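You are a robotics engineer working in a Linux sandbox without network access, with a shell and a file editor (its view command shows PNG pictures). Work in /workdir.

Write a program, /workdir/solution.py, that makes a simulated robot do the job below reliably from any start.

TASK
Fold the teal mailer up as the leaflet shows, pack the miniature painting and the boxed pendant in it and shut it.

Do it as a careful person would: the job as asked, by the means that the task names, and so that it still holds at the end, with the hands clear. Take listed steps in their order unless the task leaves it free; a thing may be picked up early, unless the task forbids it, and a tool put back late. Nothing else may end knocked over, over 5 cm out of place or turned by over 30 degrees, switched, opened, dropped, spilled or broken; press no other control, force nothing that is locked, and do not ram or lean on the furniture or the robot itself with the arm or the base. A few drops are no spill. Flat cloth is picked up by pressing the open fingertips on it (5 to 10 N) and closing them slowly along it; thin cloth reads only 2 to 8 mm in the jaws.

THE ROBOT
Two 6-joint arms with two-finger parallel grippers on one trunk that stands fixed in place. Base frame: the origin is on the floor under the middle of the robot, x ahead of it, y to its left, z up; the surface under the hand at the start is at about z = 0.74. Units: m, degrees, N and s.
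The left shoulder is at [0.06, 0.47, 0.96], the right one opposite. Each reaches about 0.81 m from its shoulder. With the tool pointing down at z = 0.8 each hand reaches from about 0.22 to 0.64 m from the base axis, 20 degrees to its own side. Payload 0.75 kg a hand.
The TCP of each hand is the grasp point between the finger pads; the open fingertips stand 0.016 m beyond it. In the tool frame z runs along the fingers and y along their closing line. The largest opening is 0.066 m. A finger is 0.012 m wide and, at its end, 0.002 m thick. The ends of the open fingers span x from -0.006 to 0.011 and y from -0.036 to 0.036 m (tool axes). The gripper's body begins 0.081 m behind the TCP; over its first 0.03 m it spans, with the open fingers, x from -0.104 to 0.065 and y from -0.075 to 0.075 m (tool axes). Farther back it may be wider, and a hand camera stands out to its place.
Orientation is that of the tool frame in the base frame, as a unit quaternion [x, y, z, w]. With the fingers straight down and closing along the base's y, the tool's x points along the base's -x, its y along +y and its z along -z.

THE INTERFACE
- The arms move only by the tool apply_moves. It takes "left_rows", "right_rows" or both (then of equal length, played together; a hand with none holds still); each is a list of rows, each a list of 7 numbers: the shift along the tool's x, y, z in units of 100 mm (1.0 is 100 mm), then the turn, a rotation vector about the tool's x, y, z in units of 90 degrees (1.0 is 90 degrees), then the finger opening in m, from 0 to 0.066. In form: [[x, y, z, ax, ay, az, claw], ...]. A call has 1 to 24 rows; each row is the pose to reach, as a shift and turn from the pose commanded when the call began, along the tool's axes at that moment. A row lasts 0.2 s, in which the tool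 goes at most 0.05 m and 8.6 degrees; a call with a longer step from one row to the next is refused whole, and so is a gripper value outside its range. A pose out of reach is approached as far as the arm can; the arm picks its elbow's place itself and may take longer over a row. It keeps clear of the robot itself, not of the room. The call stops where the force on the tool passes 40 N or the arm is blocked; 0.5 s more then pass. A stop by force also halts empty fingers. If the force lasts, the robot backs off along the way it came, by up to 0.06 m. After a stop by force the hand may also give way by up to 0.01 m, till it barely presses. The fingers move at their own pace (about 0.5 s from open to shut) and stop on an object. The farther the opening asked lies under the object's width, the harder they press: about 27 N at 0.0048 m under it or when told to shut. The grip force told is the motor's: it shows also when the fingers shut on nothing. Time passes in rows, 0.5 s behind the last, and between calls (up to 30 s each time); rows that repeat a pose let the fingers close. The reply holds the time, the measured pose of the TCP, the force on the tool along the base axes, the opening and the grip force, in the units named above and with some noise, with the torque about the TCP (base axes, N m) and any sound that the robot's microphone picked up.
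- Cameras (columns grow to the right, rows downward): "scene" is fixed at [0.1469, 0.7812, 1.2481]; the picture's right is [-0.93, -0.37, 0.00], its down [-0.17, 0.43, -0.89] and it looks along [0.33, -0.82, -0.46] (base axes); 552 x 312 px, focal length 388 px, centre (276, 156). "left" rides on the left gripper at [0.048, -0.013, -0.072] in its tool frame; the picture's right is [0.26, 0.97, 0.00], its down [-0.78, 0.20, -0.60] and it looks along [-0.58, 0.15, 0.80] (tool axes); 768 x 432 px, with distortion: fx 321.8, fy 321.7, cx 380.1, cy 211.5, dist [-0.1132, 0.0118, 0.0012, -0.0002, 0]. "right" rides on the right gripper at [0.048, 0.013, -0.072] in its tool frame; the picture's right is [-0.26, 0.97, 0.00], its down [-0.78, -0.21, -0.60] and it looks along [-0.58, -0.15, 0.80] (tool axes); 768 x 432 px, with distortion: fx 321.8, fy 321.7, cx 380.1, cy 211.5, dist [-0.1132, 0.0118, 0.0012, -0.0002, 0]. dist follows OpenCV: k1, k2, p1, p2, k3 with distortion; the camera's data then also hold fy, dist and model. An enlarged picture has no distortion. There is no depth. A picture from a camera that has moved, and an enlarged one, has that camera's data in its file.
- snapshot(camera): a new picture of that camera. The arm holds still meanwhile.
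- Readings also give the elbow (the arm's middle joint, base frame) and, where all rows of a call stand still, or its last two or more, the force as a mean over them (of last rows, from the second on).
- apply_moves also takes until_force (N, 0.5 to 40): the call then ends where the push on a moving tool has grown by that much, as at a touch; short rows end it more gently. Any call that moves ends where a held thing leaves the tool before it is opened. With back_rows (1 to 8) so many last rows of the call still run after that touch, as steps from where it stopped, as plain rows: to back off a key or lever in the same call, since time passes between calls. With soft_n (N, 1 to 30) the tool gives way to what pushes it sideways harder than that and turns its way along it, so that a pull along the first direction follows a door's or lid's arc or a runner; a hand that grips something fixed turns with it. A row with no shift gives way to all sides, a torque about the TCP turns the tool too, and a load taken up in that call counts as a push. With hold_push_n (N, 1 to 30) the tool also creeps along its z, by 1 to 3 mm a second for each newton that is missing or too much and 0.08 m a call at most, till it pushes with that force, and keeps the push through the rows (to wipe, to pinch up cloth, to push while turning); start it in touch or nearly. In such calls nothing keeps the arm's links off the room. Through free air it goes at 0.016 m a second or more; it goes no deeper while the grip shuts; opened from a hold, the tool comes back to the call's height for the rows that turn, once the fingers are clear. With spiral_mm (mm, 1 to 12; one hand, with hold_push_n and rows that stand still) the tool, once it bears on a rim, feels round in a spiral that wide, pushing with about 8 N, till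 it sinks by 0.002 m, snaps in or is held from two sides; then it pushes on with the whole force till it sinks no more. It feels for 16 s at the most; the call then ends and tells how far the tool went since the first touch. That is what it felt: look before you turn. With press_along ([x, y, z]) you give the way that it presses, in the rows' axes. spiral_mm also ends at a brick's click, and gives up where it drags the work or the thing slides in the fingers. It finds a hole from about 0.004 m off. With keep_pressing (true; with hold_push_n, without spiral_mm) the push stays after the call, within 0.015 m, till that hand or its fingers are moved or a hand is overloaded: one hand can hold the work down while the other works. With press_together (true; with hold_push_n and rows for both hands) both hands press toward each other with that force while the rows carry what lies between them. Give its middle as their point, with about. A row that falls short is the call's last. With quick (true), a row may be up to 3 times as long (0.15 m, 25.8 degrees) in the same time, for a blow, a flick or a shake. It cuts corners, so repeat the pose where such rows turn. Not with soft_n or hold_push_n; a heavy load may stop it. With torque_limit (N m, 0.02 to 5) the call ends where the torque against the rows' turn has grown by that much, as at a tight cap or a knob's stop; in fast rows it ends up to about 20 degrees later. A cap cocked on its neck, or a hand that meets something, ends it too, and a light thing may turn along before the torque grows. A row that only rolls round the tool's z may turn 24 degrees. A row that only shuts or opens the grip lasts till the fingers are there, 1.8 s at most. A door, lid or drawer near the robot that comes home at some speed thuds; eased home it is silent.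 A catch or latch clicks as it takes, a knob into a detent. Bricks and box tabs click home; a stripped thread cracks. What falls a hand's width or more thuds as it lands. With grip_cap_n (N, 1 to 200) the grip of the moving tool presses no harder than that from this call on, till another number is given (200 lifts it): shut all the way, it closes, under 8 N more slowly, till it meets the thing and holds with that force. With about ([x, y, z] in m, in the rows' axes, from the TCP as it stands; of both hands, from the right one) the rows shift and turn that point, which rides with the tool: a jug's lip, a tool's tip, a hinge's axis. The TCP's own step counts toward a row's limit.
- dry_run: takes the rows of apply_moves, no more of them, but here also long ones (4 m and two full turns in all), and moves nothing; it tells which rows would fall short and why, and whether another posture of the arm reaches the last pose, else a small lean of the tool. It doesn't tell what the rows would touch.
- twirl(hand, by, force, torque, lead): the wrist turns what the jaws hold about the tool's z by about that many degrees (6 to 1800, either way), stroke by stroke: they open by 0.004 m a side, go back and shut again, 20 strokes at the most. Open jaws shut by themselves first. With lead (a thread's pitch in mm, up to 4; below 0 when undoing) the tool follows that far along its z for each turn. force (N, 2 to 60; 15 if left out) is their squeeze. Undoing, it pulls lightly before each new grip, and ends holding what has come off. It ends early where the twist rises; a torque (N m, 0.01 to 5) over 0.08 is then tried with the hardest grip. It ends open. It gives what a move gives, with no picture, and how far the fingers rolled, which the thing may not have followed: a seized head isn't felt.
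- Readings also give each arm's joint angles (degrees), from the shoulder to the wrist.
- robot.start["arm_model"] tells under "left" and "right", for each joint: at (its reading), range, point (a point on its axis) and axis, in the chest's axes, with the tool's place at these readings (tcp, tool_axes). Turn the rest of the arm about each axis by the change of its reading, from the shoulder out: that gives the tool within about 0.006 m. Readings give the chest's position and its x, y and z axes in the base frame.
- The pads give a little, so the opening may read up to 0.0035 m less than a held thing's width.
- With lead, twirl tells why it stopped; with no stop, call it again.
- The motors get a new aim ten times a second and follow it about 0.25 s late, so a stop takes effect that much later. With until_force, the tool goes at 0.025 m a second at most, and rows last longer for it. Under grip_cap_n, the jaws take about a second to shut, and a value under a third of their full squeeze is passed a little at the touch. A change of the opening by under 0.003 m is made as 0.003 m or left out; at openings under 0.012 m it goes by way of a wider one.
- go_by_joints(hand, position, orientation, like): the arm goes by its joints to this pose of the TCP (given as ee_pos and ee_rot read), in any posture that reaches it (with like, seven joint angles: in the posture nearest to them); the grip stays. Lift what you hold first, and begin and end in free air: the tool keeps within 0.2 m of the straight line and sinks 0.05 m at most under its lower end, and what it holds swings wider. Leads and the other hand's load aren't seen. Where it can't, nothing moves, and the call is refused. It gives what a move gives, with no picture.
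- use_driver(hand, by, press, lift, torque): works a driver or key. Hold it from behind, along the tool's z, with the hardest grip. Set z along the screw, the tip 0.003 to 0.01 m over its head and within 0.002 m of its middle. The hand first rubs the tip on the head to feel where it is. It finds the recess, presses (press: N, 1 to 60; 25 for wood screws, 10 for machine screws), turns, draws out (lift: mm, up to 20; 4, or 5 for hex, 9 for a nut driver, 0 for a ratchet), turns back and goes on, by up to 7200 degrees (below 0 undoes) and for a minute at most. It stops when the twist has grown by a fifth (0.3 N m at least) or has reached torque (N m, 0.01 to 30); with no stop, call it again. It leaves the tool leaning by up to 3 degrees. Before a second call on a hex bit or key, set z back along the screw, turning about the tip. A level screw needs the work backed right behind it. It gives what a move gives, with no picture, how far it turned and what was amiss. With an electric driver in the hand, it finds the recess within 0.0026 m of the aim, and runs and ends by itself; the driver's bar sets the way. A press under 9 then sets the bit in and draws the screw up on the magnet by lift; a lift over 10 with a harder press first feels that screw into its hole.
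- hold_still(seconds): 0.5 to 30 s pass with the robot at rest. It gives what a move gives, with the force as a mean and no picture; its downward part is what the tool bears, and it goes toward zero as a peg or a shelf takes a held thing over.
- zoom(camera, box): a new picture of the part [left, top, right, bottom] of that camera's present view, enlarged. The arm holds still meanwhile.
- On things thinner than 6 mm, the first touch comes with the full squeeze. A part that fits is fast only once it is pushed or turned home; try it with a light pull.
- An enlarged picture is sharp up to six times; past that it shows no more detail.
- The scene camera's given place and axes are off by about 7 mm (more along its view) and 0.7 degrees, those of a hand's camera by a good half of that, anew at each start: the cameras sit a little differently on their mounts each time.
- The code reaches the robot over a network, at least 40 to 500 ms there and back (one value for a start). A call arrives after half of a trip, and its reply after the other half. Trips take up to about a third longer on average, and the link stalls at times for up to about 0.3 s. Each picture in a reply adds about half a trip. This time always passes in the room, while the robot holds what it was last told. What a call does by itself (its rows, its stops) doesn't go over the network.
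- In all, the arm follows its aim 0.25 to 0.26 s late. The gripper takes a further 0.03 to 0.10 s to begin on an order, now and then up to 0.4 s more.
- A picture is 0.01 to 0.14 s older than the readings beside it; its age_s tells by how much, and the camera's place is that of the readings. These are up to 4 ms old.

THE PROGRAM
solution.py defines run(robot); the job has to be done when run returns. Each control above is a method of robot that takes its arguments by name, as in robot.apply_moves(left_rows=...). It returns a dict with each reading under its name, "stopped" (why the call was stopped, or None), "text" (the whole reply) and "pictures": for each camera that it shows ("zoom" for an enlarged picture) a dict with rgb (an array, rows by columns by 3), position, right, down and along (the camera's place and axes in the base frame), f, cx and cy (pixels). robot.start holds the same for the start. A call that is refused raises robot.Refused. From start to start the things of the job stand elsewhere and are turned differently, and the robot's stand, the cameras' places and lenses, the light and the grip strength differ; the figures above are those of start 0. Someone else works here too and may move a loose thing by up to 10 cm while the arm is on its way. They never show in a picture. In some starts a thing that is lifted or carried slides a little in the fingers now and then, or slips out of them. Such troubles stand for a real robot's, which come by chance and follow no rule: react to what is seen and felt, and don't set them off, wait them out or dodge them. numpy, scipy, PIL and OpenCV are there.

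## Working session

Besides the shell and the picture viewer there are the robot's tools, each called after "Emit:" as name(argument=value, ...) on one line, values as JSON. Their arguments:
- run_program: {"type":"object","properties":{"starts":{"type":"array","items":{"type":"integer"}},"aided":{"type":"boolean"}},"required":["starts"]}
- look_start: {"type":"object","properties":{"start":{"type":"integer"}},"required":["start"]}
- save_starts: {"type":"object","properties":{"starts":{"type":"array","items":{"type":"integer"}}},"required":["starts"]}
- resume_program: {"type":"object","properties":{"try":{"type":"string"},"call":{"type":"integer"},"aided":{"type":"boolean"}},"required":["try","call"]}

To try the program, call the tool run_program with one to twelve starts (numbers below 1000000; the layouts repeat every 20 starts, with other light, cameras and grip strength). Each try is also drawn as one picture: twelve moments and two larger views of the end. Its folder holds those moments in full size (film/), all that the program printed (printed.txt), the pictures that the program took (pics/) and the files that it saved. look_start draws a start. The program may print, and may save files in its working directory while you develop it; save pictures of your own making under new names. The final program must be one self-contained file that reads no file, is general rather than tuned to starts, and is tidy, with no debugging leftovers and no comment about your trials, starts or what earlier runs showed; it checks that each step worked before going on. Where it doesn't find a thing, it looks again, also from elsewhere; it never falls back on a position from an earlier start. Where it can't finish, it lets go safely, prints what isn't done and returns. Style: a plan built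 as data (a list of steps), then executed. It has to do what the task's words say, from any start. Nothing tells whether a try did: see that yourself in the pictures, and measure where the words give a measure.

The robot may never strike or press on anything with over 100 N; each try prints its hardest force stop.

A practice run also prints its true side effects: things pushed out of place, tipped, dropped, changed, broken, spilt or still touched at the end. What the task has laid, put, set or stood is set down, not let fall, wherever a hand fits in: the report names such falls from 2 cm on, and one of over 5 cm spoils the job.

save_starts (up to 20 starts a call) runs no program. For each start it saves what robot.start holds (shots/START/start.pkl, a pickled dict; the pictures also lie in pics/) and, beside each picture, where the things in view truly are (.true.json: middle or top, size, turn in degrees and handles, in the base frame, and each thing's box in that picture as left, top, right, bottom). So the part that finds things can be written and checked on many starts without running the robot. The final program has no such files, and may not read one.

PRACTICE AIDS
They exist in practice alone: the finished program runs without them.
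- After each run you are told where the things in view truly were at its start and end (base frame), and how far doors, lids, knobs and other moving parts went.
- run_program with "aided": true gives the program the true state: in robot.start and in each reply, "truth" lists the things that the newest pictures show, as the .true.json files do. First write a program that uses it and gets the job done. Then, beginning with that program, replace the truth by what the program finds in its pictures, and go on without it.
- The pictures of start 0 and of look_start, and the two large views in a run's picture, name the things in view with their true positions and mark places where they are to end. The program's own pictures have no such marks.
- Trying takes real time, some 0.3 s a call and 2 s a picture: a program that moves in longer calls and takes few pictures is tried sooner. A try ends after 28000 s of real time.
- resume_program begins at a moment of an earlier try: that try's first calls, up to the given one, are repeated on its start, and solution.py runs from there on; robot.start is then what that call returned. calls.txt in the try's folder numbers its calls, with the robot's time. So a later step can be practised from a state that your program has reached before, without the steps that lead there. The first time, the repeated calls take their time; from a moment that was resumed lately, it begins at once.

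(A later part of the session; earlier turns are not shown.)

```bash
cd /workdir && cat dev/bench.py
```

```text
ARM_SPREAD = np.r_[np.radians([2, 1, 1, 3.5, 2, 2]), np.repeat([0.004, 0.005, 0.004, 0.007], 3)]
SCENE_SPREAD = np.r_[np.full(12, 1e-4), np.repeat([0.008, 0.012], 3)]
# For the right hand: fingertip (x, distance to its side, height), the camera's heading, where to and how far it leans.
SURVEY_POSES = [((0.32, 0.14, 0.17), 15, 270, 0), ((0.32, 0.15, 0.10), 0, 270, 45), ((0.35, 0.19, 0.10), 75, 345, 45),
                ((0.42, 0.19, 0.14), 165, 180, 45), ((0.46, 0.23, 0.17), 195, 255, 45)]
LOOKOUTS = [(0.32, 0.20, 0.17), (0.28, 0.21, 0.12), (0.38, 0.24, 0.20)]
SIDE_LOOKOUT = (0.32, 0.26, 0.17)
ITEM_LOOKOUTS = [(0.30, 0.28, 0.20), (0.30, 0.42, 0.20), (0.42, 0.34, 0.20)]
REACHING_IN = (270, 19, 90)
# Ways to keep the mailer in place with one hand: its lean, its opening, how hard it presses down, and its way to the
# spot, which is the last point.
HOLDS = {'front': ((49, 36, 175), 0.0, 22, [(100, 0, 110), (6, 22, 60), (6, 22, 12), (6, 22, 3)]),
         'middle': ((-40, 4, 56), 0.0, 22, [(120, -10, 120), (2, -4, 80), (2, -4, 12), (2, -4, 3)]),
         'wall': ((12, 39, 137), 0.0, 22, [(160, -15, 120), (122, -12, 50), (122, -12, 12), (122, -12, 3)]),
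         'inside': ((-35, 10, 89), 0.0, 22, [(190, -15, 130), (56, -14, 90), (46, -10, 12), (46, -10, 3)]),
         'box': ((270, 17, 90), 0.05, 22, [(130, -40, 150), (9, -24, 90), (9, -3, 12), (9, 0, 3)]),
         'behind': ((30, 55, 120), 0.0, 0, [(170, 70, 100), (100, 85, 55), (8, 70, 45), (8, 56, 45)])}
CELL, CORNER = 0.004, np.array([0.1, -0.62])


def beside(hand, x, y, z):
    return np.array([x, -hand.side * y, TABLE + z])


def leaning(camera, toward, by):
    """Tool axes: fingers down, the camera at this heading, then the whole leant over."""
    return turn(heading(toward + 90), by) @ yawed(camera) @ np.diag([1, -1, -1.0])


def facing(tip, target):
    """Tool axes at which the camera sees the target clear of the fingers."""
    back = tip - target
    toward = np.degrees(np.arctan2(back[1], back[0]))
    return leaning(toward, toward, np.degrees(np.arccos(unit(back)[2])) - 6)


class Frame:
    """The mailer's axes for one hand, in mm and degrees: x toward that hand's side, y toward the lid."""

    def __init__(self, mailer, side):
        self.mailer, self.side = mailer, side

    @property
    def axes(self):
        return yawed(self.mailer.yaw) * [self.side, 1, 1]

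    def along(self, *vector):
        return self.axes @ np.ravel(vector)

    def at(self, *point):
        return self.mailer.centre + self.along(*point) / 1000

    def local(self, point):
        return self.axes.T @ (point - self.mailer.centre) * 1000

    def lean(self, toward, by, camera):
        return self.axes @ leaning(camera, toward, by) * [1, self.side, 1]

    def tool(self, line, back, aside, camera):
        """Closing along this heading, leant back toward it and aside (+90), the camera on that side (1) or not (-1)."""
        return (self.axes @ yawed(line) @ turn([0, 1, 0], back) @ turn([1, 0, 0], -aside) @ leaning(90 * camera, 0, 0)
                * [1, self.side, 1])


class Bench(Arms):
    """The arms, and what the cameras tell of the things before them."""

    def __init__(self, robot):
        super().__init__(robot)
        self.mailer = Thing('mailer', teal, 3, mailer_parts(), cut=True)
        self.items = {item.name: item for item in (Item('miniature painting', purple, 51, 76, 17),
                                                   Item('boxed pendant', pink, 52, 52, 18))}
        for hand in self.hands.values():
            hand.box = Frame(self.mailer, hand.side)
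        self.scene_trim = np.zeros(18)
        self.overview = View(robot.start['pictures']['scene'], self.scene_trim)
        self.holder = self.holding = None   # the hand that pins the mailer, and how
        self.watching = set()   # hands that wait at a lookout
        self.loose = set()      # hinges that may drift
        self.doubts = {}        # hinges that have been worked: the angles that they may now have
        self.fresh = False      # whether nothing has moved since the last look

    def play(self, paths, **options):
        self.watching -= set(paths)
        self.fresh = False
        super().play(paths, **options)

    def withdraw(self, *hands, lookout=LOOKOUTS[0], target=None):
        target = self.mailer.centre * [1, 0.5, 1] + [0.02, 0, 0.03] if target is None else target
        moves = []
        for hand in hands:
            hand.finger, hand.squeeze = 0, 0.0
            tip = beside(hand, *lookout)
            moves.append((hand, tip, facing(tip, target), OPEN))
        if moves:
            self.fly(*moves)
        self.watching |= set(hands)

    def watch_side(self, hand):
        self.withdraw(hand, lookout=SIDE_LOOKOUT, target=hand.box.at(130, 0, 0))

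    def release(self):
        hand, self.holder = self.holder, None
        if hand:
            self.go(hand, (None,), *[(hand.box.at(point),) for point in HOLDS[self.holding][3][2::-1]])
            self.withdraw(hand)

    def hand_view(self, hand):
        return View(self.take(self.robot.snapshot(camera=hand.name))['pictures'][hand.name], hand.trim, hand)

    def scene_view(self, thing, margin):
        """The scene camera's picture, enlarged round this thing."""
        uv = self.overview.pixels(thing.placed(thing.rims))
        pad = margin * self.overview.f / np.linalg.norm(thing.centre - self.overview.place)
        size = np.array(self.overview.rgb.shape[:0:-1])
        low = np.clip(uv.min(0) - pad, 0, size - 50)
        box = [int(v) for v in (*low, *np.clip(uv.max(0) + pad, low + 50, size))]
        return View(self.take(self.robot.zoom(camera='scene', box=box))['pictures']['zoom'], self.scene_trim)

    def find_blank(self, views):
        blank = self.mailer
        blank.state[:3] = 0.4, 0, -np.pi / 2
        blank.search(views, 0.24, 0.03, 180, 12)
        blank.search(views[:1], 0.04, 0.008, 12, 3)
        blank.fit(views[:1], self.spread(), (10, 5, 3))
        good, tried = blank.evidence(views[:1])
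        return good > 0.5 * tried > 30

    def calibrate(self, views):
        """Learn the arms' and cameras' errors from pictures of the flat blank; tell whether they all agree."""
        blank, known = self.mailer, self.mailer.state.copy()
        trims = [(hand.trim, ARM_SPREAD) for hand in self.hands.values()] + [(self.scene_trim, SCENE_SPREAD)]

        def agrees(view):
            good, tried = blank.evidence([view])
            return good > 0.7 * tried > 30

        for view in views:
            blank.search([view], 0.056, 0.008, 12, 3)
            angle, seen_at = known[2] - blank.state[2], blank.centre
            blank.state[:] = known
            view.slip[:] = *(blank.centre + rot_z(angle) @ (view.place - seen_at) - view.place), 0, 0, angle
            view.settle()
            blank.fit([view], np.full(len(known), 1e-4), (30, 20, 12, 6, 3), (0.03, 4))
        clear = [view for view in views if agrees(view)]
        if len(clear) < 7:
            return False
        blank.fit(clear, self.spread(), (4, 4), (0.005, 1), trims)
        blank.fit(clear, self.spread(), (4, 3), (0.0005, 0.15), trims)
        for view in views:
            view.settle(None if view in clear else 0)
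        blank.fit(views, self.spread(), (8, 4, 3), (0.0005, 0.15), trims)
        self.overview.settle(0)
        sound = [view.side for view in views if agrees(view) and np.linalg.norm(view.slip[:3]) < 0.003]
        return 0 in sound and min(sound.count(side) for side in HAND_OF) >= 4

    def map_table(self, views):
        """Find the table's near edge, and for each place on it how far the bare top goes on."""
        grid = np.dstack([*(np.mgrid[:175, :310] * CELL + CORNER[:, None, None]), np.full((175, 310), TABLE)])
        covered = np.zeros(grid.shape[:2], np.uint8)
        for thing in (self.mailer, *self.items.values()):
            for part in range(len(thing.names)):
                cells = (thing.placed(thing.rims[thing.rims[:, 0] == part])[:, 1::-1] - CORNER[::-1]) / CELL
                cv2.fillConvexPoly(covered, cv2.convexHull(np.int32(cells.round())), 1)
        covered = covered > 0
        near = ~covered & (np.linalg.norm(grid - self.mailer.centre - [0.05, 0, 0], axis=2) < 0.25)
        bare, seen = 0, 1e-6
        for view in views:
            uv = view.pixels(grid)
            r, g, b = (sample(channel, uv) for channel in view.rgb)
            shown = sample(1 - np.float32(view.machine), uv) > 0.99
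            if (shown & near).sum() > 300:
                warmth = (r - b) / (r + g + b + 1)
                weight = shown / ((grid - view.place) ** 2).sum(2)
                bare, seen = bare + weight * (warmth > 0.55 * np.median(warmth[shown & near])), seen + weight
        blocked = cv2.morphologyEx(np.uint8((bare < 0.45 * seen) & ~covered), cv2.MORPH_OPEN, disc(15))
        _, labels, stats, _ = cv2.connectedComponentsWithStats(blocked)
        blocked = (labels > 0) & (stats[labels, cv2.CC_STAT_AREA] > 300)
        self.edge = CORNER[0] + CELL * np.median(blocked[:, 80:230].argmin(0))
        blocked[grid[..., 0] < self.edge + 0.05] = False
        self.room = cv2.distanceTransform(np.uint8(~blocked), cv2.DIST_L2, 5) * CELL

    def room_at(self, points):
        return sample(self.room, ((points[..., :2] - CORNER) / CELL)[..., ::-1])

    def spread(self):
        return np.r_[0.02, 0.02, 0.1, [0.07 if name in self.loose else 0.003 for name in self.mailer.names[1:]]]

    def doubt(self, hinges, expected, options):
        """Note that these hinges are about to be worked, and at which angles they may end."""
        self.mailer.bend(hinges, expected)
        self.doubts[tuple(hinges)] = options
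        self.loose |= set(hinges)

    def read_mailer(self, views):
        """Bring the mailer's state into line with these pictures, if they show it."""
        mailer, before, slip = self.mailer, self.mailer.state.copy(), (0.001, 0.2)
        open_hinges = [name for hinges in self.doubts for name in hinges]
        sure = ~mailer.carried(open_hinges)
        tipped = [mailer.names.index('back wall')] * bool(5 < mailer['back wall'] < 60)    # the lid outweighs the base
        for search, mailer.lying in product((None, (0.024, 0.004, 8, 2), (0.13, 0.01, 40, 5)), (0, *tipped)):
            if search:
                mailer.search(views, *search)
            mailer.fit(views, self.spread(), (12, 6, 3), slip, only=sure)
            good, tried = mailer.evidence(views, sure)
            if good > 0.6 * tried > 25:
                break
            mailer.state[:], mailer.lying = before, 0
            for view in views:
                view.settle(0)
        else:
            return False
        for hinges in sorted(self.doubts, key=lambda names: mailer.names.index(names[0])):
            open_hinges = [name for name in open_hinges if name not in hinges]
            mailer.scan(views, hinges, self.doubts[hinges], mailer.carried(hinges) & ~mailer.carried(open_hinges))
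        mailer.fit(views, self.spread(), (6, 3), slip)
        self.doubts, mailer.lying = {}, 0
        return True

    def look(self):
        """Find the mailer and its angles anew, from other lookouts too if need be."""
        for again, lookout in enumerate(LOOKOUTS):
            if self.fresh:
                return
            watchers = [hand for hand in self.hands.values() if hand in self.watching]
            if again:
                self.withdraw(*watchers, lookout=lookout)
            views = [self.scene_view(self.mailer, 0.12 if again else 0.04), *map(self.hand_view, watchers)]
            self.fresh = self.read_mailer(views)
        if not self.fresh:
            raise Trouble('the mailer cannot be made out')

    def is_inside(self, item):
        return (abs(self.hands[1].box.local(item.centre)[:2]) < [85, 52]).all()

    def read_item(self, item, views, reach):
        """Find the item where it was or within this reach of there, on the table or in the mailer."""
        best = before = 0.45, item.state.copy(), item.floor
        for moved in (False, True):
            if moved:
                item.search(views, reach, 0.012, item.symmetry / 2, 30)
                item.search(views, 0.012, 0.003, 24, 6)
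            item.floor = TABLE + self.mailer.thickness * self.is_inside(item)
            item.fit(views, [0.01, 0.01, 0.2], (32, 16, 8, 4), (0.001, 0.2))
            good, tried = item.evidence(views, radius=4)
            if tried > 33 and good / tried > best[0] + 0.15 * (not moved):
                best = good / tried, item.state.copy(), item.floor
            item.state[:] = before[1]
            for view in views:
                view.settle(0)
        _, item.state[:], item.floor = best
        return best is not before

    def find(self, item):
        """Look for the item where it was, then all over the table from several places, then in the mailer."""
        before = item.state.copy()
        if self.read_item(item, [self.scene_view(item, 0.12)], 0.12):
            if np.linalg.norm(item.state[:2] - before[:2]) < 0.02:
                item.state[:] = before
            return
        self.release()
        views, free = [], list(self.hands.values())
        for place in ITEM_LOOKOUTS:
            self.fly(*[(hand, beside(hand, *place), leaning(180, 0, 0), OPEN) for hand in free])
            views += map(self.hand_view, free)
            found = self.find_anywhere(item, views)
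            if found:
                break
        self.withdraw(*free)
        if not found and self.mailer['back wall'] > 45:
            self.fly((free[0], free[0].box.at(125, -60, 120), free[0].box.lean(*REACHING_IN)))
            found = self.peek(free[0], item)
        if not found:
            raise Trouble(f'the {item.name} cannot be found')

    def peek(self, hand, item):
        """Look into the mailer from above; tell whether the item is there."""
        self.fly((hand, hand.box.at(15, -24, 116), hand.box.lean(*REACHING_IN), OPEN))
        if not self.is_inside(item):
            item.state[:2] = self.mailer.state[:2]
        found = self.read_item(item, [self.hand_view(hand)], 0.06)
        self.fly((hand, hand.box.at(100, -50, 140)))
        self.withdraw(hand)
        return found

    def find_anywhere(self, item, views):
        for y in sorted((0.36, 0, -0.36), key=lambda y: abs(y - item.state[1])):
            item.state[:2] = 0.39, y
            if self.read_item(item, views, 0.204):
                return True
        return False
```

```bash
cd /workdir && cat dev/see.py
```

```text
def rectangle(x0, x1, y0, y1):
    return [(x0, y0), (x1, y0), (x1, y1), (x0, y1)]


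def mailer_parts():
    """name: (parent, a point of the hinge, its axis, outline), in mm on the flat blank; x to its right, y to its lid."""
    tuck = [(72.4, 209.1), (72.4, 238), (70, 251), (63, 259), (52, 263)]
    parts = {'base': (None, None, None, rectangle(-89.1, 89.1, -52.2, 52.4)),
             'front wall': ('base', (0, -51.4), (-1, 0), rectangle(-85.8, 85.8, -110.4, -50.6)),
             'back wall': ('base', (0, 51.6), (1, 0), rectangle(-85.8, 85.8, 50.8, 111.2)),
             'lid': ('back wall', (0, 110.4), (1, 0), rectangle(-78, 78, 109.6, 210.7)),
             'tuck flap': ('lid', (0, 209.9), (1, 0), tuck + [(-x, y) for x, y in tuck[::-1]])}
    ear = [(84.2, 54.3), (130, 54.3), (132.6, 57.5), (132.6, 93), (106.5, 107), (84.2, 108.5)]
    for side, word in HAND_OF.items():
        for name, parent, x, outline in (
                ('front ear', 'front wall', 85, [(x, -y) for x, y in ear]),
                ('back ear', 'back wall', 85, ear),
                ('outer wall', 'base', 88.3, rectangle(87.5, 148, -53, 53)),
                ('wall top', f'{word} outer wall', 147.2, rectangle(146.4, 155, -49, 49)),
                ('inner wall', f'{word} wall top', 154.2, [(153.4, -48.7), (211.1, -46), (211.1, 46), (153.4, 48.7)]),
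                ('lid wing', 'lid', 77.2, [(76.4, 112), (90, 115), (100, 121.6), (110, 131.5), (120, 144.5),
                                           (126.9, 155), (126.9, 185.5), (76.4, 204.3)])):
            parts[f'{word} {name}'] = (parent, (side * x, 0), (0, -side), [(side * x, y) for x, y in outline])
    return parts


def teal(r, g, b):
    return (g - r > 0.1 * (g + r) + 10) & (b < 1.3 * g) & (g < 1.4 * b), g - r


def purple(r, g, b):
    """The painting's colour, and the glare between patches of it."""
    mask = (b - g > 0.08 * (b + g) + 5) & (r > 0.95 * g) & (b > 1.08 * r)
    amid = cv2.blur(np.float32(mask), (81, 81)) > 0.08
    return mask | amid & (np.minimum(r, b) > 0.9 * g) & (g > 110), b - g + (r - g) / 2


def pink(r, g, b):
    return (b - g > 0.02 * (b + g) + 3) & (r > 1.12 * g) & (r >= b), b - g


def disc(size):
    return cv2.getStructuringElement(cv2.MORPH_ELLIPSE, (size, size))


def unit(v):
    return v / np.maximum(np.linalg.norm(v, axis=-1, keepdims=True), 1e-12)


def sample(image, uv, outside=0):
    flat = np.clip(uv.reshape(-1, 2), -9, 9999).astype(np.float32)
    out = [cv2.remap(image, part[None], None, cv2.INTER_LINEAR, borderValue=outside)[0]
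           for part in np.split(flat, range(30000, len(flat), 30000)) if len(part)]
    return np.concatenate(out or [np.zeros(0)]).reshape(uv.shape[:-1])


class View:
    """A picture and where it was taken from."""

    def __init__(self, picture, trim, hand=None):
        self.picture, self.trim, self.side = picture, trim, hand.side if hand else 0
        self.q = hand.q if hand else None
        self.f = picture['f']
        self.slip = np.zeros(6)     # this picture's own shift and turn, beyond the trim
        self.rgb = cv2.GaussianBlur(np.asarray(picture['rgb'], np.float32), (0, 0), 0.7).transpose(2, 0, 1)
        r, g, b = self.rgb
        grey = ((abs(r - g) < 0.06 * (r + g) + 7) & (abs(g - b) < 0.08 * (g + b) + 7) & (r - b < 0.07 * (r + b) + 4)
                & (g < 125))
        self.machine = cv2.dilate(cv2.morphologyEx(grey.astype(np.uint8), cv2.MORPH_OPEN, disc(9)), disc(5)) > 0
        self.maps = {}
        self.settle()

    def settle(self, slip=None):
        """Work out the camera's place and axes, and how they change with its trim and slip."""
        if slip is not None:
            self.slip[:] = slip
        place = np.array(self.picture['position'], float)
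        axes = Rot.from_matrix(np.array([self.picture[k] for k in ('right', 'down', 'along')]).T).as_matrix()
        R, self.motion = np.eye(3), np.zeros((6, 18))
        if self.side:
            (p0, R0), (p, R, points, joints) = forward(self.side, self.q), chain(self.side, self.q, self.trim)
            place, axes = p + R @ R0.T @ (place - p0), R @ R0.T @ axes
            self.motion[:, :6] = np.c_[np.cross(joints, place - points), joints].T
            self.motion[:, 6:12] = np.eye(6)
            self.motion[:3, 9:12] = np.cross(np.eye(3), place - points[0]).T
        self.motion[:3, 12:15] = self.motion[3:, 15:] = R
        self.place = place + R @ self.trim[12:15] + self.slip[:3]
        self.axes = rotation(self.slip[3:]) @ rotation(R @ self.trim[15:]) @ axes

    def pixels(self, points):
        x, y, z = np.moveaxis((points - self.place) @ self.axes, -1, 0)
        x, y = x / np.maximum(z, 1e-3), y / np.maximum(z, 1e-3)
        k1, k2, p1, p2, k3 = self.picture.get('dist', np.zeros(5))
        r2 = np.minimum(x * x + y * y, 4)
        k = 1 + r2 * (k1 + r2 * (k2 + r2 * k3))
        x, y = x * k + 2 * p1 * x * y + p2 * (r2 + 2 * x * x), y * k + p1 * (r2 + 2 * y * y) + 2 * p2 * x * y
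        return np.stack([self.f * x + self.picture['cx'] - 0.5,
                         self.picture.get('fy', self.f) * y + self.picture['cy'] - 0.5], -1)

    def shows(self, colour):
        """Per pixel: 1 in this colour, -1 not, 0 where something may hide it; and the colour's slopes."""
        if colour not in self.maps:
            mask, level = colour(*self.rgb)
            hidden = self.machine
            if colour is not teal:
                mask = cv2.morphologyEx(mask.astype(np.uint8), cv2.MORPH_CLOSE, disc(9)) > 0
                if not self.side:
                    hidden = hidden | (cv2.dilate(np.uint8(teal(*self.rgb)[0]), disc(5)) > 0)
            self.maps[colour] = (np.where(mask, 1, np.where(hidden, 0, -1)).astype(np.float32),
                                 *(cv2.Sobel(level, cv2.CV_32F, *d) / 8 for d in ((1, 0), (0, 1))))
        return self.maps[colour]


class Thing:
    """Convex plates hinged to one another, standing on the table. State: x, y, yaw and each hinge's angle."""

    def __init__(self, name, colour, thickness, parts, cut=False):
        self.name, self.colour, self.parts, self.names = name, colour, parts, list(parts)
        self.thickness, self.floor = thickness / 1000, TABLE
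        self.state = np.zeros(2 + len(parts))
        self.lying = 0      # the part that lies flat on the table
        outlines = [cv2.convexHull(np.float32(part[3]))[:, 0].astype(float) / 1000 for part in parts.values()]

        def inside(p, outline):
            return cv2.pointPolygonTest(np.float32(outline * 1000), tuple(p * 1000), False) > 0

        self.moves = np.eye(len(parts), dtype=bool)     # [part, hinge]: whether that hinge carries that part
        self.planes, rims, face = [], [], []
        for i, (outline, (parent, *_)) in enumerate(zip(outlines, parts.values())):
            if parent:
                self.moves[i] |= self.moves[self.names.index(parent)]
            planes = [(0, 0, 1, self.thickness, 1), (0, 0, -1, 0, 1)]
            for a, b in zip(outline, np.roll(outline, -1, 0)):
                d, n = unit(b - a), max(1, round(np.linalg.norm(b - a) / (0.005 if cut else 0.002)))
                crease = any(inside((a + b) / 2, other) for other in outlines if other is not outline)
                planes.append((d[1], -d[0], 0, d[1] * a[0] - d[0] * a[1], crease or not cut))
                rims += [(i, *(a + (b - a) * (k + 0.5) / n), z, *d, 0) for k in range(n) for z in (0, self.thickness)]
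            self.planes.append(np.array(planes, float))
            step = 0.016 if cut else 0.008
            grid = np.mgrid[-0.3:0.3:step, -0.3:0.3:step].reshape(2, -1).T + step / 2
            grid = grid[(grid @ self.planes[i][2:, :2].T < self.planes[i][2:, 3]).all(1)]
            face += [(i, *p, z) for p in grid for z in ((self.thickness,) if cut else (0, self.thickness))]
        self.rims, self.face = np.array(rims), np.array(face)

    @property
    def centre(self):
        return np.array([*self.state[:2], self.floor])

    @property
    def yaw(self):
        return np.degrees(self.state[2])

    def __getitem__(self, name):
        return np.degrees(self.state[2 + self.names.index(name)])

    def bend(self, hinges, deg):
        self.state[[2 + self.names.index(name) for name in hinges]] = np.radians(deg)

    def point(self, name, x, y):
        """Where this point (mm on the flat blank) of that part's underside is."""
        return self.placed(np.array([[self.names.index(name), x / 1000, y / 1000, 0]]))[0]

    def frames(self):
        """Each part's axes and origin, and a point and the direction of its hinge (of the first: the upright)."""
        R, t, point, axis = [rot_z(self.state[2])], [self.centre], [self.centre], [np.array([0, 0, 1.0])]
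        for (parent, pivot, way, _), angle in zip(list(self.parts.values())[1:], self.state[3:]):
            k, pivot, way = self.names.index(parent), np.array([*np.divide(pivot, 1000), self.thickness / 2]), np.array([*way, 0.0])
            point.append(t[k] + R[k] @ pivot)
            axis.append(R[k] @ way)
            R.append(R[k] @ rotation(way * angle))
            t.append(point[-1] - R[-1] @ pivot)
        R, t, point, axis = map(np.array, (R, t, point, axis))
        if self.lying:
            back, pivot = R[0] @ R[self.lying].T, point[self.lying].copy()
            R, t = back @ R, (t - pivot) @ back.T + pivot
            point[1:], axis[1:] = (point[1:] - pivot) @ back.T + pivot, axis[1:] @ back.T
        return R, t, point, axis

    def placed(self, rows, frames=None):
        R, t, *_ = frames or self.frames()
        part = rows[:, 0].astype(int)
        return np.einsum('nij,nj->ni', R[part], rows[:, 1:4]) + t[part]

    def cast(self, origin, rays, frames):
        """How far each ray goes till it meets the thing, and whether it meets its colour there."""
        far, coloured = np.full(len(rays), 9.0), np.zeros(len(rays), bool)
        for planes, R, t in zip(self.planes, *frames[:2]):
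            normals = planes[:, :3] @ R.T
            toward = normals @ rays.T
            reach = (planes[:, 3] - 5e-5 - normals @ (origin - t))[:, None] / (toward + 1e-12)
            entries = np.where(toward < 0, reach, -np.inf)
            entry = entries.max(0)
            hit = (entry > 0) & (entry < far) & (entry < np.where(toward < 0, np.inf, reach).min(0))
            far[hit], coloured[hit] = entry[hit], planes[entries[:, hit].argmax(0), 4] > 0
        return far, coloured

    def match(self, view, radius, only=None, overlaps=True):
        """For the edges that this view should show: their parts, how many pixels off each is found (nan: not
        found), how that changes with the state and with the camera, and how uncertain it is."""
        frames, (shown, slope_u, slope_v) = self.frames(), view.shows(self.colour)
        rims = self.rims if only is None else self.rims[only[self.rims[:, 0].astype(int)]]
        points = self.placed(rims, frames)
        keep = sample(abs(shown), view.pixels(points)) > (0.5 if radius < 8 else -1)
        rims, points = rims[keep], points[keep]
        part, rays = rims[:, 0].astype(int), unit(points - view.place)
        far = np.linalg.norm(points - view.place, axis=1)
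        out = unit(np.cross(rays, np.einsum('nij,nj->ni', frames[0][part], rims[:, 4:])))
        probes = rays + out * np.array([0, -2.5, -0.8, 0.8, 2.5])[:, None, None] / view.f
        met, coloured = (a.reshape(5, -1) for a in self.cast(view.place, probes.reshape(-1, 3), frames))
        border = (coloured[1] == coloured[2]) & (coloured[2] != coloured[3]) & (coloured[3] == coloured[4])
        overlap = coloured[1] & coloured[4] & (abs(met[2] - met[3]) > 0.012) & (overlaps and radius < 8)
        keep = (met[0] > far - 0.001) & (border | overlap) & (far > 0.03)
        part, points, far, overlap, out = (a[keep] for a in (part, points, far, overlap, out * np.where(coloured[1], 1, -1)[:, None]))

        uv = view.pixels(points)
        way = view.pixels(points + out * far[:, None] / view.f) - uv
        steps = np.arange(-radius - 3, radius + 4)
        line = uv[:, None] + way[:, None] * steps[:, None]
        seen, gu, gv = (sample(image, line) for image in (shown, slope_u, slope_v))
        fall = -(gu * way[:, :1] + gv * way[:, 1:])
        fall[overlap] = abs(fall[overlap])
        before, peak, after = fall[:, 2:-4], fall[:, 3:-3], fall[:, 4:-2]
        sides = np.where(overlap[:, None], np.minimum(seen[:, :-6], seen[:, 6:]) > 0, (seen[:, 1:-5] > 0) & (seen[:, 5:-1] < -0.3))
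        found = ((peak >= before) & (peak > after) & (peak > 3) & sides
                 & (peak > 0.75 * np.hypot(gu, gv)[:, 3:-3] * np.linalg.norm(way, axis=1)[:, None]))
        offsets = steps[3:-3] + 0.5 * (before - after) / np.minimum(before - 2 * peak + after, -1e-6)
        nearest = np.where(found, abs(offsets), np.inf).argmin(1)
        offset = np.where(found.any(1), offsets[np.arange(len(uv)), nearest], np.nan)
        keep = found.any(1) | (abs(seen[:, radius:radius + 7]).min(1) > 0.01) & (abs(seen[:, radius:radius + 7]).mean(1) > 0.7)

        pull = out * view.f / far[:, None]
        moves = self.moves[part] - 1.0 * (self.moves[self.lying] & ~self.moves[0])
        by_turns = np.einsum('ni,nki->nk', pull, np.cross(frames[3], points[:, None] - frames[2])) * moves
        by_camera = -np.c_[pull, np.cross(points - view.place, pull)]
        noise = np.hypot(0.5 + 0.6 * overlap, 0.0005 * view.f / far)
        return [a[keep] for a in (part, offset, np.c_[pull[:, :2], by_turns], by_camera, noise)]

    def evidence(self, views, only=None, radius=3, overlaps=False):
        """How many border points are found where they should be, and how many are looked for."""
        matches = [self.match(view, radius, only, overlaps) for view in views]
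        return sum((abs(m[1]) < radius - 2 + 1.5 * m[4]).sum() for m in matches), sum(len(m[1]) for m in matches)

    def search(self, views, reach, step, swing, stride):
        """Move to the place within reach (m) and swing (degrees) that covers most of the colour; tell how well."""
        points = self.placed(self.face) - self.centre
        shifts = np.mgrid[-reach:reach + 1e-6:step, -reach:reach + 1e-6:step, 0:1].reshape(3, -1).T
        turns = np.arange(-swing, swing + 1e-6, stride)
        scores = np.array([sum(sample(view.shows(self.colour)[0],
                                      view.pixels(self.centre + shifts[:, None] + points @ yawed(a).T)).mean(1)
                               for view in views) for a in turns])
        scores -= 0.004 * ((shifts ** 2).sum(1) / reach ** 2 + (turns[:, None] / max(swing, 1)) ** 2)
        a, k = np.unravel_index(scores.argmax(), scores.shape)
        self.state[:3] += [*shifts[k, :2], np.radians(turns[a])]
        return scores.max()

    def carried(self, hinges):
        return self.moves[:, [self.names.index(name) for name in hinges]].any(1)

    def scan(self, views, hinges, options, only):
        """Give these hinges those of the angles that the pictures bear out best; in doubt, what they have."""
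        scores, expected = [], [self[name] for name in hinges]
        for angles in options:
            self.bend(hinges, angles)
            good, tried = self.evidence(views, only, 4, overlaps=True)
            scores.append(good - 0.4 * tried - 0.05 * np.abs(np.subtract(angles, expected)).mean())
        self.bend(hinges, options[np.argmax(scores)])

    def fit(self, views, spread, radii, slip=(0.0006, 0.15), trims=(), only=None):
        """Fit the state (known to within spread) and these camera trims to the borders; tell the state's spread."""
        n = len(self.state)
        blocks = [self.state, *(trim for trim, _ in trims), *(view.slip for view in views)]
        means = np.r_[self.state, np.zeros(18 * len(trims) + 6 * len(views))]
        prior = np.r_[spread, *(s for _, s in trims), np.tile(np.repeat([slip[0], np.radians(slip[1])], 3), len(views))] ** -2.0
        for radius in radii:
            rows = []
            for i, view in enumerate(views):
                _, offset, by_state, by_camera, noise = self.match(view, radius, only)
                J = np.zeros((len(offset), len(means)))
                J[:, :n] = by_state
                for k, (trim, _) in enumerate(trims):
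                    if trim is view.trim:
                        J[:, n + 18 * k:][:, :18] = by_camera @ view.motion
                J[:, len(means) - 6 * len(views) + 6 * i:][:, :6] = by_camera
                rows.append(np.c_[offset, noise, J][np.isfinite(offset)])
            rows = np.concatenate(rows)
            offset, noise, J, change = rows[:, 0], rows[:, 1], rows[:, 2:], np.zeros(len(means))
            for tolerance in (radius, radius / 2, radius / 4, radius / 6, radius / 6):
                weight = 1 / (1 + ((offset - J @ change) / np.maximum(tolerance, noise)) ** 2) ** 2 / (2 * noise) ** 2
                information = J.T @ (J * weight[:, None]) + np.diag(prior)
                change = np.linalg.solve(information, J.T @ (weight * offset) + prior * (means - np.concatenate(blocks)))
            for block, part in zip(blocks, np.split(change, np.cumsum([len(b) for b in blocks]))):
                block += part
            for view in views:
                view.settle()
        return np.sqrt(np.diag(np.linalg.inv(information))[:n])


class Item(Thing):
    """A small flat box, to be gripped across its width."""

    def __init__(self, name, colour, width, length, height):
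        outline = rectangle(-width / 2, width / 2, -length / 2, length / 2)
        super().__init__(name, colour, height, {'body': (None, None, None, outline)})
        self.width, self.radius = width / 1000, np.hypot(width, length) / 2000
        self.symmetry = 90 if width == length else 180
```

```bash
cd /workdir && cat dev/core.py dev/dbg.py dev/mk.sh dev/off.py
```

```text
"""Folds a roll-end mailer, packs two things in it and shuts it, with two soft arms and three cameras."""
import re
from collections import namedtuple
from contextlib import suppress
from itertools import product

import cv2
import numpy as np
from scipy.spatial.transform import Rotation as Rot

TABLE = 0.74
SIDE = {'left': -1, 'right': 1}
HAND_OF = {-1: 'left', 1: 'right'}
UPPER, FORE, WRIST, KINK = 0.30585, 0.3, 0.19973, np.radians(11.226)
TIP = np.array([0.0025, 0, 0.016])
STIFFNESS = np.array([70, 280, 350, 50, 100, 20.0])
OPEN = 0.066


class Trouble(Exception):
    """A step cannot go on as planned."""


def turn(axis, deg):
    axis = np.array(axis, float)
    return Rot.from_rotvec(axis / np.linalg.norm(axis) * np.radians(deg)).as_matrix()


def rot_z(a):
    c, s = np.cos(a), np.sin(a)
    return np.array([[c, -s, 0], [s, c, 0], [0, 0, 1.0]])


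def rot_y(a):
    c, s = np.cos(a), np.sin(a)
    return np.array([[c, 0, s], [0, 1.0, 0], [-s, 0, c]])


def yawed(deg):
    return rot_z(np.radians(deg))


def heading(deg):
    return yawed(deg)[:, 0]


def cos(deg):
    return np.cos(np.radians(deg))


def sin(deg):
    return np.sin(np.radians(deg))


def shoulder(side):
    return np.array([0.06, -0.47 * side, 0.96])


def rotation(vector):
    return cv2.Rodrigues(np.array(vector, float))[0]


def chain(side, q, trim=np.zeros(12)):
    """TCP place and axes, and a point and direction for each joint's axis.

    An arm's trim holds six joint offsets, its base's shift and turn, and its camera's shift and turn."""
    q = q + trim[:6]
    s, A = shoulder(side) + trim[6:9], rotation(trim[9:12]) @ rot_z(q[0])
    elbow = s + A @ rot_y(q[1] + KINK)[:, 2] * UPPER
    B = A @ rot_y(q[1] + q[2])
    wrist = elbow + B[:, 2] * FORE
    C = B @ rot_z(q[3])
    R = C @ rot_y(q[4]) @ rot_z(q[5])
    return (wrist + R[:, 2] * WRIST, R, np.array([s, s, elbow, wrist, wrist, wrist]),
            np.array([A[:, 2], A[:, 1], A[:, 1], B[:, 2], C[:, 1], R[:, 2]]))


def forward(side, q, trim=np.zeros(12)):
    return chain(side, q, trim)[:2]


def inverse(side, p, R, trim=np.zeros(12)):
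    base = rotation(trim[9:12])
    w, R = base.T @ (p - R[:, 2] * WRIST - shoulder(side) - trim[6:9]), base.T @ R
    c = (w @ w - UPPER ** 2 - FORE ** 2) / (2 * UPPER * FORE)
    if c > 0.995:
        raise Trouble(f'the {HAND_OF[side]} hand cannot reach {p.round(3)}')
    bend = np.arccos(c)
    q0 = np.arctan2(w[1], w[0])
    q1 = np.arctan2(np.hypot(w[0], w[1]), w[2]) - np.arctan2(FORE * np.sin(bend), UPPER + FORE * c) - KINK
    M = (rot_z(q0) @ rot_y(q1 + bend + KINK)).T @ R
    return np.array([q0, q1, bend + KINK, np.arctan2(M[1, 2], M[0, 2]),
                     np.arccos(np.clip(M[2, 2], -1, 1)), np.arctan2(M[2, 1], -M[2, 0])]) - trim[:6]


def friction_lag(q, way):
    """How far each joint trails its command, by the way (-1 to 1) it last moved."""
    load = 0.7 * np.sin(q[1] + KINK) + 0.3 * np.sin(q[1] + q[2])
    rising = np.array([.2, np.interp(load, [.4, .65, .8, .9], [.45, .3, .12, -.25]),
                       np.interp(load, [.4, .65, .85], [.4, .5, 1]), .25, .25, .3])
    falling = np.array([-.2, np.interp(load, [.37, .62, .71, .85], [-.52, -1.05, -1.4, -2]),
                        np.interp(load, [.4, .65, .8, .9], [-.5, -.35, -.15, .15]), -.25, -.3, -.3])
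    return np.radians((rising + falling) / 2 + (rising - falling) / 2 * way)


class Hand:
    """One soft arm. Goals are true fingertip poses; commands allow for joint offsets, friction and load."""

    def __init__(self, side):
        self.side, self.name = side, HAND_OF[side]
        self.trim = np.zeros(18)
        self.way = np.zeros(6)
        self.finger = 0         # the fingertip that goals refer to: -1 or 1 along tool y, 0 for their middle
        self.squeeze = 0.0      # how far the asked opening lies under the expected one
        self.gap = OPEN
        self.load = None        # the thing that it carries

    def read(self, reply):
        R = Rot.from_quat(reply[self.name + '_ee_rot']).as_matrix()
        self.q = inverse(self.side, np.array(reply[self.name + '_ee_pos']), R)
        self.opening = reply[self.name + '_finger_gap']

    def restart(self, command):
        """Take the measured pose as the goal."""
        self.goal, self.push, self.command = self.pose(), np.zeros(3), command

    def pose(self):
        return forward(self.side, self.q, self.trim)

    def joints(self, p, R):
        return inverse(self.side, p, R, self.trim)

    def lead_with(self, R, way):
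        """Refer goals to the fingertip that lies this way at these axes."""
        self.finger = int(np.sign(R[:, 1] @ way))

    def lever(self, gap=None):
        return TIP + [0, self.finger * (self.gap if gap is None else gap) / 2, 0]

    def tip(self):
        p, R = self.pose()
        return p + R @ self.lever()

    def aim(self):
        p, R = self.goal
        return p + R @ self.lever()

    def jacobian(self, q):
        p, R, points, axes = chain(self.side, q)
        return np.cross(axes, p + R @ self.lever() - points)

    def missing_push(self):
        """The further force that would bring the fingertip to its goal."""
        J = self.jacobian(self.q)
        return np.linalg.solve(J.T @ (J / STIFFNESS[:, None]), self.aim() - self.tip())

    def path(self, stops, speed=0.03, spin=6, rest=0):
        """Rows (tip, axes, gap, push) through stops given alike; None keeps a value, but drops a push."""
        last, rows = (self.aim(), self.goal[1], self.gap, self.push), []
        for stop in stops:
            p0, R0, gap0, push0 = last
            p, R, gap, push = (list(stop) + [None] * 3)[:4]
            last = p, R, gap, push = (p0 if p is None else np.array(p, float), R0 if R is None else R,
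                                      gap0 if gap is None else gap, np.zeros(3) if push is None else np.array(push, float))
            twist = Rot.from_matrix(R0.T @ R).as_rotvec()
            n = max(1, int(np.ceil(max(np.linalg.norm(p - p0) / speed, np.degrees(np.linalg.norm(twist)) / spin,
                                       np.linalg.norm((push - push0) * [1, 1, .25]) / 1.3))))
            rows += [(p0 + (p - p0) * t, R0 @ rotation(twist * t), gap0 + (gap - gap0) * t,
                      push0 + (push - push0) * t) for t in np.arange(1, n + 1) / n]
        return rows + rows[-1:] * rest

    def swing(self, p=None, R=None, gap=None):
        """Like path, through free air, turning the way that the joints allow."""
        p0 = self.aim()
        p, R, gap = p0 if p is None else p, self.goal[1] if R is None else R, self.gap if gap is None else gap
        qa, qb = self.joints(*self.goal), self.joints(p - R @ self.lever(gap), R)
        n = 1 + int(max(np.degrees(np.abs(qb - qa)[[0, 3, 4, 5]]).max() / 6, np.linalg.norm(p - p0) / 0.03))
        return self.path([(p0 + (p - p0) * t, forward(self.side, qa + (qb - qa) * t, self.trim)[1],
                           self.gap + (gap - self.gap) * t) for t in np.arange(1, n + 1) / n], 0.035, 7)

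    def states(self, rows):
        out, way = [], self.way
        before = self.joints(*self.goal)
        for p, R, gap, push in rows:
            goal = (p - R @ self.lever(gap), R)
            q = self.joints(*goal)
            way, before = np.clip(way + np.degrees(q - before) / 0.15, -1, 1), q
            out.append((q + friction_lag(q, way) + self.jacobian(q) @ push / STIFFNESS, gap, way, goal, push))
        return out

    def rows(self, states):
        origin, axes = forward(self.side, self.command)
        out = []
        for command, gap, *_ in states:
            p, R = forward(self.side, command)
            out.append([*map(float, axes.T @ (p - origin) * 10),
                        *map(float, Rot.from_matrix(axes.T @ R).as_rotvec() / (np.pi / 2)),
                        float(np.clip(gap - self.squeeze, 0, OPEN))])
        return out


class Arms:
    """Plays fingertip paths on one hand or both."""

    def __init__(self, robot):
        self.robot = robot
        self.hands = {side: Hand(side) for side in HAND_OF}
        self.clicks = 0
        self.take(robot.start)
        for hand in self.hands.values():
            hand.restart(hand.q)

    def take(self, reply):
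        self.clicks += len(re.findall(r'^heard:.*click', reply.get('text', ''), re.M))
        for hand in self.hands.values():
            if hand.name + '_ee_pos' in reply:
                hand.read(reply)
        return reply

    def dwell(self, seconds):
        self.take(self.robot.hold_still(seconds=seconds))

    def play(self, paths, **options):
        n = max(map(len, paths.values()))
        states = {hand: hand.states(rows + rows[-1:] * (n - len(rows))) for hand, rows in paths.items()}
        i = stops = 0
        while i < n:
            rows = {hand.name + '_rows': hand.rows(s[i:i + 24]) for hand, s in states.items()}
            reply = self.take(self.robot.apply_moves(**rows, **options))
            why = str(reply['stopped'] or '')
            i = min(n, i + (int(re.search(r'row (\d+)', why)[1]) if 'left the tool' in why else 24))
            for hand, s in states.items():
                hand.command, hand.gap, hand.way, hand.goal, hand.push = s[i - 1]
                if why:
                    hand.command = hand.q
                if hand.load and hand.opening < hand.load.width - 0.01:
                    hand.load.state[:2] = hand.tip()[:2]
                    why, hand.load = f'the {hand.load.name} slipped out of the fingers', None
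            if why and 'left the tool' not in why or 'out of reach' in reply['text']:
                for hand in self.hands.values():
                    if why and hand in states or re.search(rf'{hand.name} hand(\)| out of reach)', reply['text']):
                        hand.restart(hand.q)
                raise Trouble(why or 'a pose was out of reach')
            i -= bool(why) and i == n and stops < 3
            stops += bool(why)

    def go(self, hand, *stops, speed=0.03, spin=6, rest=0, **options):
        self.play({hand: hand.path(stops, speed, spin, rest)}, **options)

    def fly(self, *moves):
        """Each move is (hand, tip, axes, gap), through free air; what the hand trails by is then allowed for."""
        self.play({hand: hand.swing(*target) for hand, *target in moves})
        for hand, *_ in moves:
            hand.command = hand.command + 0.7 * (hand.q + friction_lag(hand.q, hand.way) - hand.command)



# ---------------- development only ----------------
import pickle, os, time
np.set_printoptions(suppress=True, precision=1, linewidth=200)
LOCAL = __name__ == 'sol'
DQ6 = None
def short(n): return ''.join(w[0] for w in n.split())
class Spy:
    def __init__(s, robot): s.r, s.start, s.Refused, s.n, s.job = robot, robot.start, robot.Refused, 0, None
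    def __getattr__(s, name):
        def call(**kw):
            r = getattr(s.r, name)(**kw); s.n += 1; s.job.after(name, r); return r
        return call
class Dev(Job):
    def __init__(s, robot):
        s.f = open('log.txt', 'w'); s.truth = {}; s.stamp = {}; s.t = robot.start['clock']; s.vlog = []; s.last = {}; s.at = {}
        spy = Spy(robot); spy.job = s; super().__init__(spy); s.after('start', robot.start)
    def log(s, *a): print(f'{s.robot.n:4d} {s.t:5.0f}', *a, file=s.f, flush=True)
    def after(s, name, r):
        s.t = r.get('clock', s.t)
        for t in r.get('truth', []):
            n = t['name'].replace('teal mailer ', ''); s.truth[n] = t; s.stamp[n] = s.robot.n
        extra = [x for x in r.get('text', '').split('\n') if x and not x.startswith(('left_', 'right_', 'chest', 'clock', 'stops so far', 'taken')) and 'joints allow' not in x and 'times; it has' not in x]
        if extra and name != 'start': s.log('NOTE', extra)
    def true(s, only=None):
        T = s.truth
        if 'teal mailer' not in T: return ''
        m = T['teal mailer']
        return f"[{m['centre'][0]*1000:.0f} {m['centre'][1]*1000:.0f} {m['yaw']:.0f}{' TILT %s' % m['tilt'] if m.get('tilt') else ''}] " + ' '.join(f"{short(n)}={t['now']:.0f}" for n, t in sorted(T.items()) if 'now' in t and abs(t['now']) > 1.5 and (only is None or abs(t['now'] - only.get(n, 0)) > 1.5))
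    def play(s, paths, **k):
        try: super().play(paths, **k)
        finally:
            o = ''
            for h in paths:
                if h is not s.holder: B = h.box; o += f" {h.name[0]} {B.local(h.aim()).round()} e{(B.local(h.tip()) - B.local(h.aim())).round(1)} g{h.opening*1000:.0f}" + (f" f{(B.axes.T @ h.push).round()}" if h.push.any() else '')
            m = s.truth.get('teal mailer')
            for n in s.items:
                if m and n in s.truth:
                    p = (yawed(-m['yaw']) @ np.subtract(s.truth[n]['centre'], m['centre']) * 1000).round()
                    if abs(p[0]) < 90 and abs(p[1]) < 60 and abs(p - s.at.get(n, 0)).max() > 1.5: o += f' {n[0]}{p}'; s.at[n] = p
            s.log('  mv', o.replace('.', '', 0), s.true(s.last)); s.last = {n: t['now'] for n, t in s.truth.items() if 'now' in t}
    def keep(s, kind, thing, views, before, extra):
        s.vlog.append(dict(kind=kind, n=s.robot.n, thing=thing.name, before=before, after=thing.state.copy(), truth=dict(s.truth), views=[dict(n=v.n, side=v.side, q=v.q) for v in views if hasattr(v, 'n')], **extra))
    def hand_view(s, hand):
        v = super().hand_view(hand); v.n = s.robot.n; return v
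    def scene_view(s, thing, margin):
        v = super().scene_view(thing, margin); v.n = s.robot.n; return v
    def calibrate(s, views):
        ok = super().calibrate(views); s.log('CAL', ok, [f'{a}/{b}' for a, b in (s.mailer.evidence([v]) for v in views)], [np.degrees(h.trim[:6]) for h in s.hands.values()]); return ok
    def choose_places(s):
        super().choose_places(); s.log('PLACES', s.lead, s.edge, {k: v * [1000, 1000, 57.3] for k, v in s.places.items()})
        cv2.imwrite('room.png', np.uint8(np.clip(s.room * 2500, 0, 255))[::-1, ::-1])
    def read_mailer(s, views):
        M = s.mailer; before, doubts, loose = M.state.copy(), dict(s.doubts), set(s.loose); ok = super().read_mailer(views)
        s.keep('mailer', M, views, before, dict(doubts=doubts, loose=loose, ok=ok)); o = ''
        if 'teal mailer' in s.truth:
            m = s.truth['teal mailer']; o = f"off {(M.state[:3] - [*m['centre'][:2], np.radians(m['yaw'])]) * [1000, 1000, 57.3]}"
            for n in M.names[1:]:
                if n in s.truth and s.stamp[n] > s.robot.n - len(views) and abs(M[n] - s.truth[n]['now']) > 2.5:
                    o += f" {short(n)} {M[n]:.0f}/{s.truth[n]['now']:.0f}"
                    if abs(M[n] - s.truth[n]['now']) > 9 and 'wall top' not in n and 'inner' not in n: o += '!!'; FIX and M.bend([n], s.truth[n]['now'])
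        s.log('LOOK', ok, [f'{a}/{b}' for a, b in (M.evidence([v]) for v in views)], M.state[:3] * [1000, 1000, 57.3], ' '.join(f'{short(n)}={M[n]:.0f}' for h in doubts for n in h), o); return ok
    def read_item(s, item, views, reach):
        before = item.state.copy(); ok = super().read_item(item, views, reach); t = s.truth.get(item.name)
        s.keep('item', item, views, before, dict(reach=reach, ok=ok))
        s.log('ITEM', item.name, ok, [f'{a}/{b}' for a, b in (item.evidence([v], radius=4) for v in views)], item.state * [1000, 1000, 57.3], t and (np.array(t['centre']) * 1000, t['yaw'], t.get('tilt'))); return ok
    def save(s, k):
        name = lambda h: h and h.side
        S = dict(k=k, n=s.robot.n, hands={a: {x: y for x, y in h.__dict__.items() if x not in ('box', 'load')} for a, h in s.hands.items()}, holder=name(s.holder), watching=[h.side for h in s.watching],
                 state={t.name: (t.state, t.floor) for t in (s.mailer, *s.items.values())}, slots={i.name: v for i, v in s.slots.items()}, picture=s.overview.picture,
                 plain={x: getattr(s, x) for x in ('scene_trim', 'loose', 'doubts', 'edge', 'room', 'surveyed', 'lead', 'holding', 'places', 'clicks_before', 'clicks', 'truth', 'stamp') if hasattr(s, x)})
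        pickle.dump(S, open(f'state{k}.pkl', 'wb')); pickle.dump(s.vlog, open('views.pkl', 'wb'))
    def load(s, f):
        S = pickle.load(open(f, 'rb')); s.__dict__.update(S['plain']); s.robot.n = S['n']
        for a, h in s.hands.items(): h.__dict__.update(S['hands'][a])
        s.holder, s.watching = s.hands.get(S['holder']), {s.hands[a] for a in S['watching']}; s.slots = {s.items[n]: v for n, v in S['slots'].items()}
        for t in (s.mailer, *s.items.values()): t.state[:], t.floor = S['state'][t.name]
        s.overview = View(S['picture'], s.scene_trim); return S['k']
class Mock(Dev):
    def hand_view(s, hand): return None
    def scene_view(s, thing, margin): return None
    def read_mailer(s, views):
        m = s.truth['teal mailer']; s.mailer.state[:3] = *m['centre'][:2], np.radians(m['yaw']); s.doubts = {}
        for n in s.mailer.names[1:]: s.mailer.bend([n], s.truth[n]['now'])
        return True
    def read_item(s, item, views, reach):
        t = s.truth[item.name]; item.state[:] = *t['centre'][:2], np.radians(t['yaw']); item.floor = TABLE + .003 * (abs(s.hands[1].box.local(item.centre)[:2]) < [85, 52]).all(); return True
    def survey(s):
        s.read_mailer(0); [s.read_item(i, 0, 0) for i in s.items.values()]; s.edge = .2; x, y = np.mgrid[:175, :310] * CELL + CORNER[:, None, None]
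        s.room = np.float32(np.maximum(0, eval(os.environ.get('ROOM', '.68-x')))); s.withdraw(*s.hands.values()); s.choose_places(); s.surveyed = True
        print(s.lead, {k: v * [1000, 1000, 57.3] for k, v in s.places.items()})
    def seat_side(s, hand, R):
        super().seat_side(hand, R); s.clicks += 1
    def save(s, k): pass
def run(robot):
    global FIX
    FIX = False
    if LOCAL: robot.start['pictures'] = {'scene': dict(rgb=np.zeros((312, 552, 3)), f=388, position=[0, 0, 1], right=X, down=Y, along=Z, cx=0, cy=0)}
    elif robot.start['clock'] > 1: robot.start.setdefault('pictures', {})['scene'] = pickle.load(open('/workdir/state.pkl', 'rb'))['picture']
    job, plan, first = (Mock if LOCAL else Dev)(robot), make_plan(), 0; t0 = time.time(); notes = []
    if robot.start['clock'] > 1 and not LOCAL: first = job.load('/workdir/state.pkl')
    def note(*a): job.log('TROUBLE', *a); notes.append(' '.join(map(str, a))[:110])
    globals()['print'], out = (lambda *a, **k: __builtins_print(*a, **k) if k or LOCAL and a[0] in (1, -1) else note(*a)), __builtins_print
    try:
        for k, step in enumerate(plan[:int(os.environ.get('TO', UPTO))]):
            if k < first or 0 < k < int(os.environ.get('FROM', 0)): continue
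            count = [0]
            def act(job, *a, step=step): count[0] += 1; job.log('ACT', step.text); getattr(job, step.action[0].__name__)(*a)
            ok = job.carry_out(step._replace(action=(act, *step.action[1:])))
            job.log('STEP', k + 1, step.text, ok, f'x{count[0]}', job.true()); job.save(k + 1)
            if count[0] > 1 + (k == 3) or not ok: notes.append(f'{step.text} x{count[0]} {ok}')
            if LOCAL: out(k + 1, step.text, ok, f'x{count[0]}', job.true()[:150]); robot.report(''); os.environ.get('DRAW') and robot.draw(k + 1)
            if not ok and step.needed: job.recover(); break
    except Exception:
        import traceback; notes.append(traceback.format_exc()[-500:]); job.save(99)
    out(f'step {k + 1}, {job.t:.0f} s, real {time.time() - t0:.0f} s;', ' | '.join(notes[:8]))
import builtins
__builtins_print = builtins.print
#!/bin/bash
# mk.sh [UPTO]  -> debug build ; mk.sh final -> final build
cd /workdir
if [ "$1" = final ]; then cat dev/core.py dev/see.py dev/bench.py dev/job.py > solution.py
else (cat dev/core.py dev/see.py dev/bench.py dev/job.py dev/dbg.py; echo "UPTO = ${1:-99}") > solution.py; fi
python3 -c "compile(open('solution.py').read(),'s','exec')"
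# offline replay of logged looks:  exec(open('/workdir/dev/off.py').read()); R=Run('048_start6')
exec(open('/workdir/dev/vt.py').read()); exec(open('/workdir/dev/bench.py').read())
import json,os
def short(n): return ''.join(w[0] for w in n.split())
class Run:
    def __init__(s,name):
        s.d=d=f'/workdir/runs/{name}'; s.name=name; s.log=pickle.load(open(d+'/views.pkl','rb'))
        S=pickle.load(open(max(glob.glob(d+'/state*.pkl'),key=os.path.getmtime),'rb'))
        calls=[int(l.split()[0]) for l in open(d+'/calls.txt') if l.split()[3] in('snapshot','zoom')]
        pics=sorted((p for p in glob.glob(d+'/pics/*.png') if not os.path.basename(p).startswith('000')),key=lambda p:int(os.path.basename(p).split('_')[0]))
        s.pic=dict(zip(calls,pics)); s.trim={a:h['trim'] for a,h in S['hands'].items()}; s.trim[0]=S['plain']['scene_trim']; s.S=S
        J=s.J=Bench.__new__(Bench); J.mailer=Thing('mailer',teal,3,mailer_parts(),cut=True)
        J.items={i.name:i for i in(Item('miniature painting',purple,51,76,17),Item('boxed pendant',pink,52,52,18))}
        J.hands={a:Hand(a) for a in HAND_OF}
        for h in J.hands.values(): h.box=Frame(J.mailer,h.side)
    def view(s,v):
        p=s.pic[v['n']]; P=json.load(open(p[:-3]+'json')); P['rgb']=cv2.imread(p)[...,::-1].copy(); return View(P,s.trim[v['side']],H(v['side'],v['q']))
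    def entry(s,n): return [e for e in s.log if e['n']==n][-1]
    def setup(s,e):
        J=s.J; V=[s.view(v) for v in e['views']]
        if e['kind']=='mailer': J.mailer.state[:]=e['before']; J.doubts=dict(e['doubts']); J.loose=set(e['loose'])
        else:
            J.mailer.state[:]=[x for x in s.log if x['kind']=='mailer' and x['n']<=e['n']][-1]['after']; J.items[e['thing']].state[:]=e['before']
        return V
    def truth(s,e):
        M=s.J.mailer
        for n in M.names[1:]:
            if n in e['truth']: M.bend([n],e['truth'][n]['now'])
```

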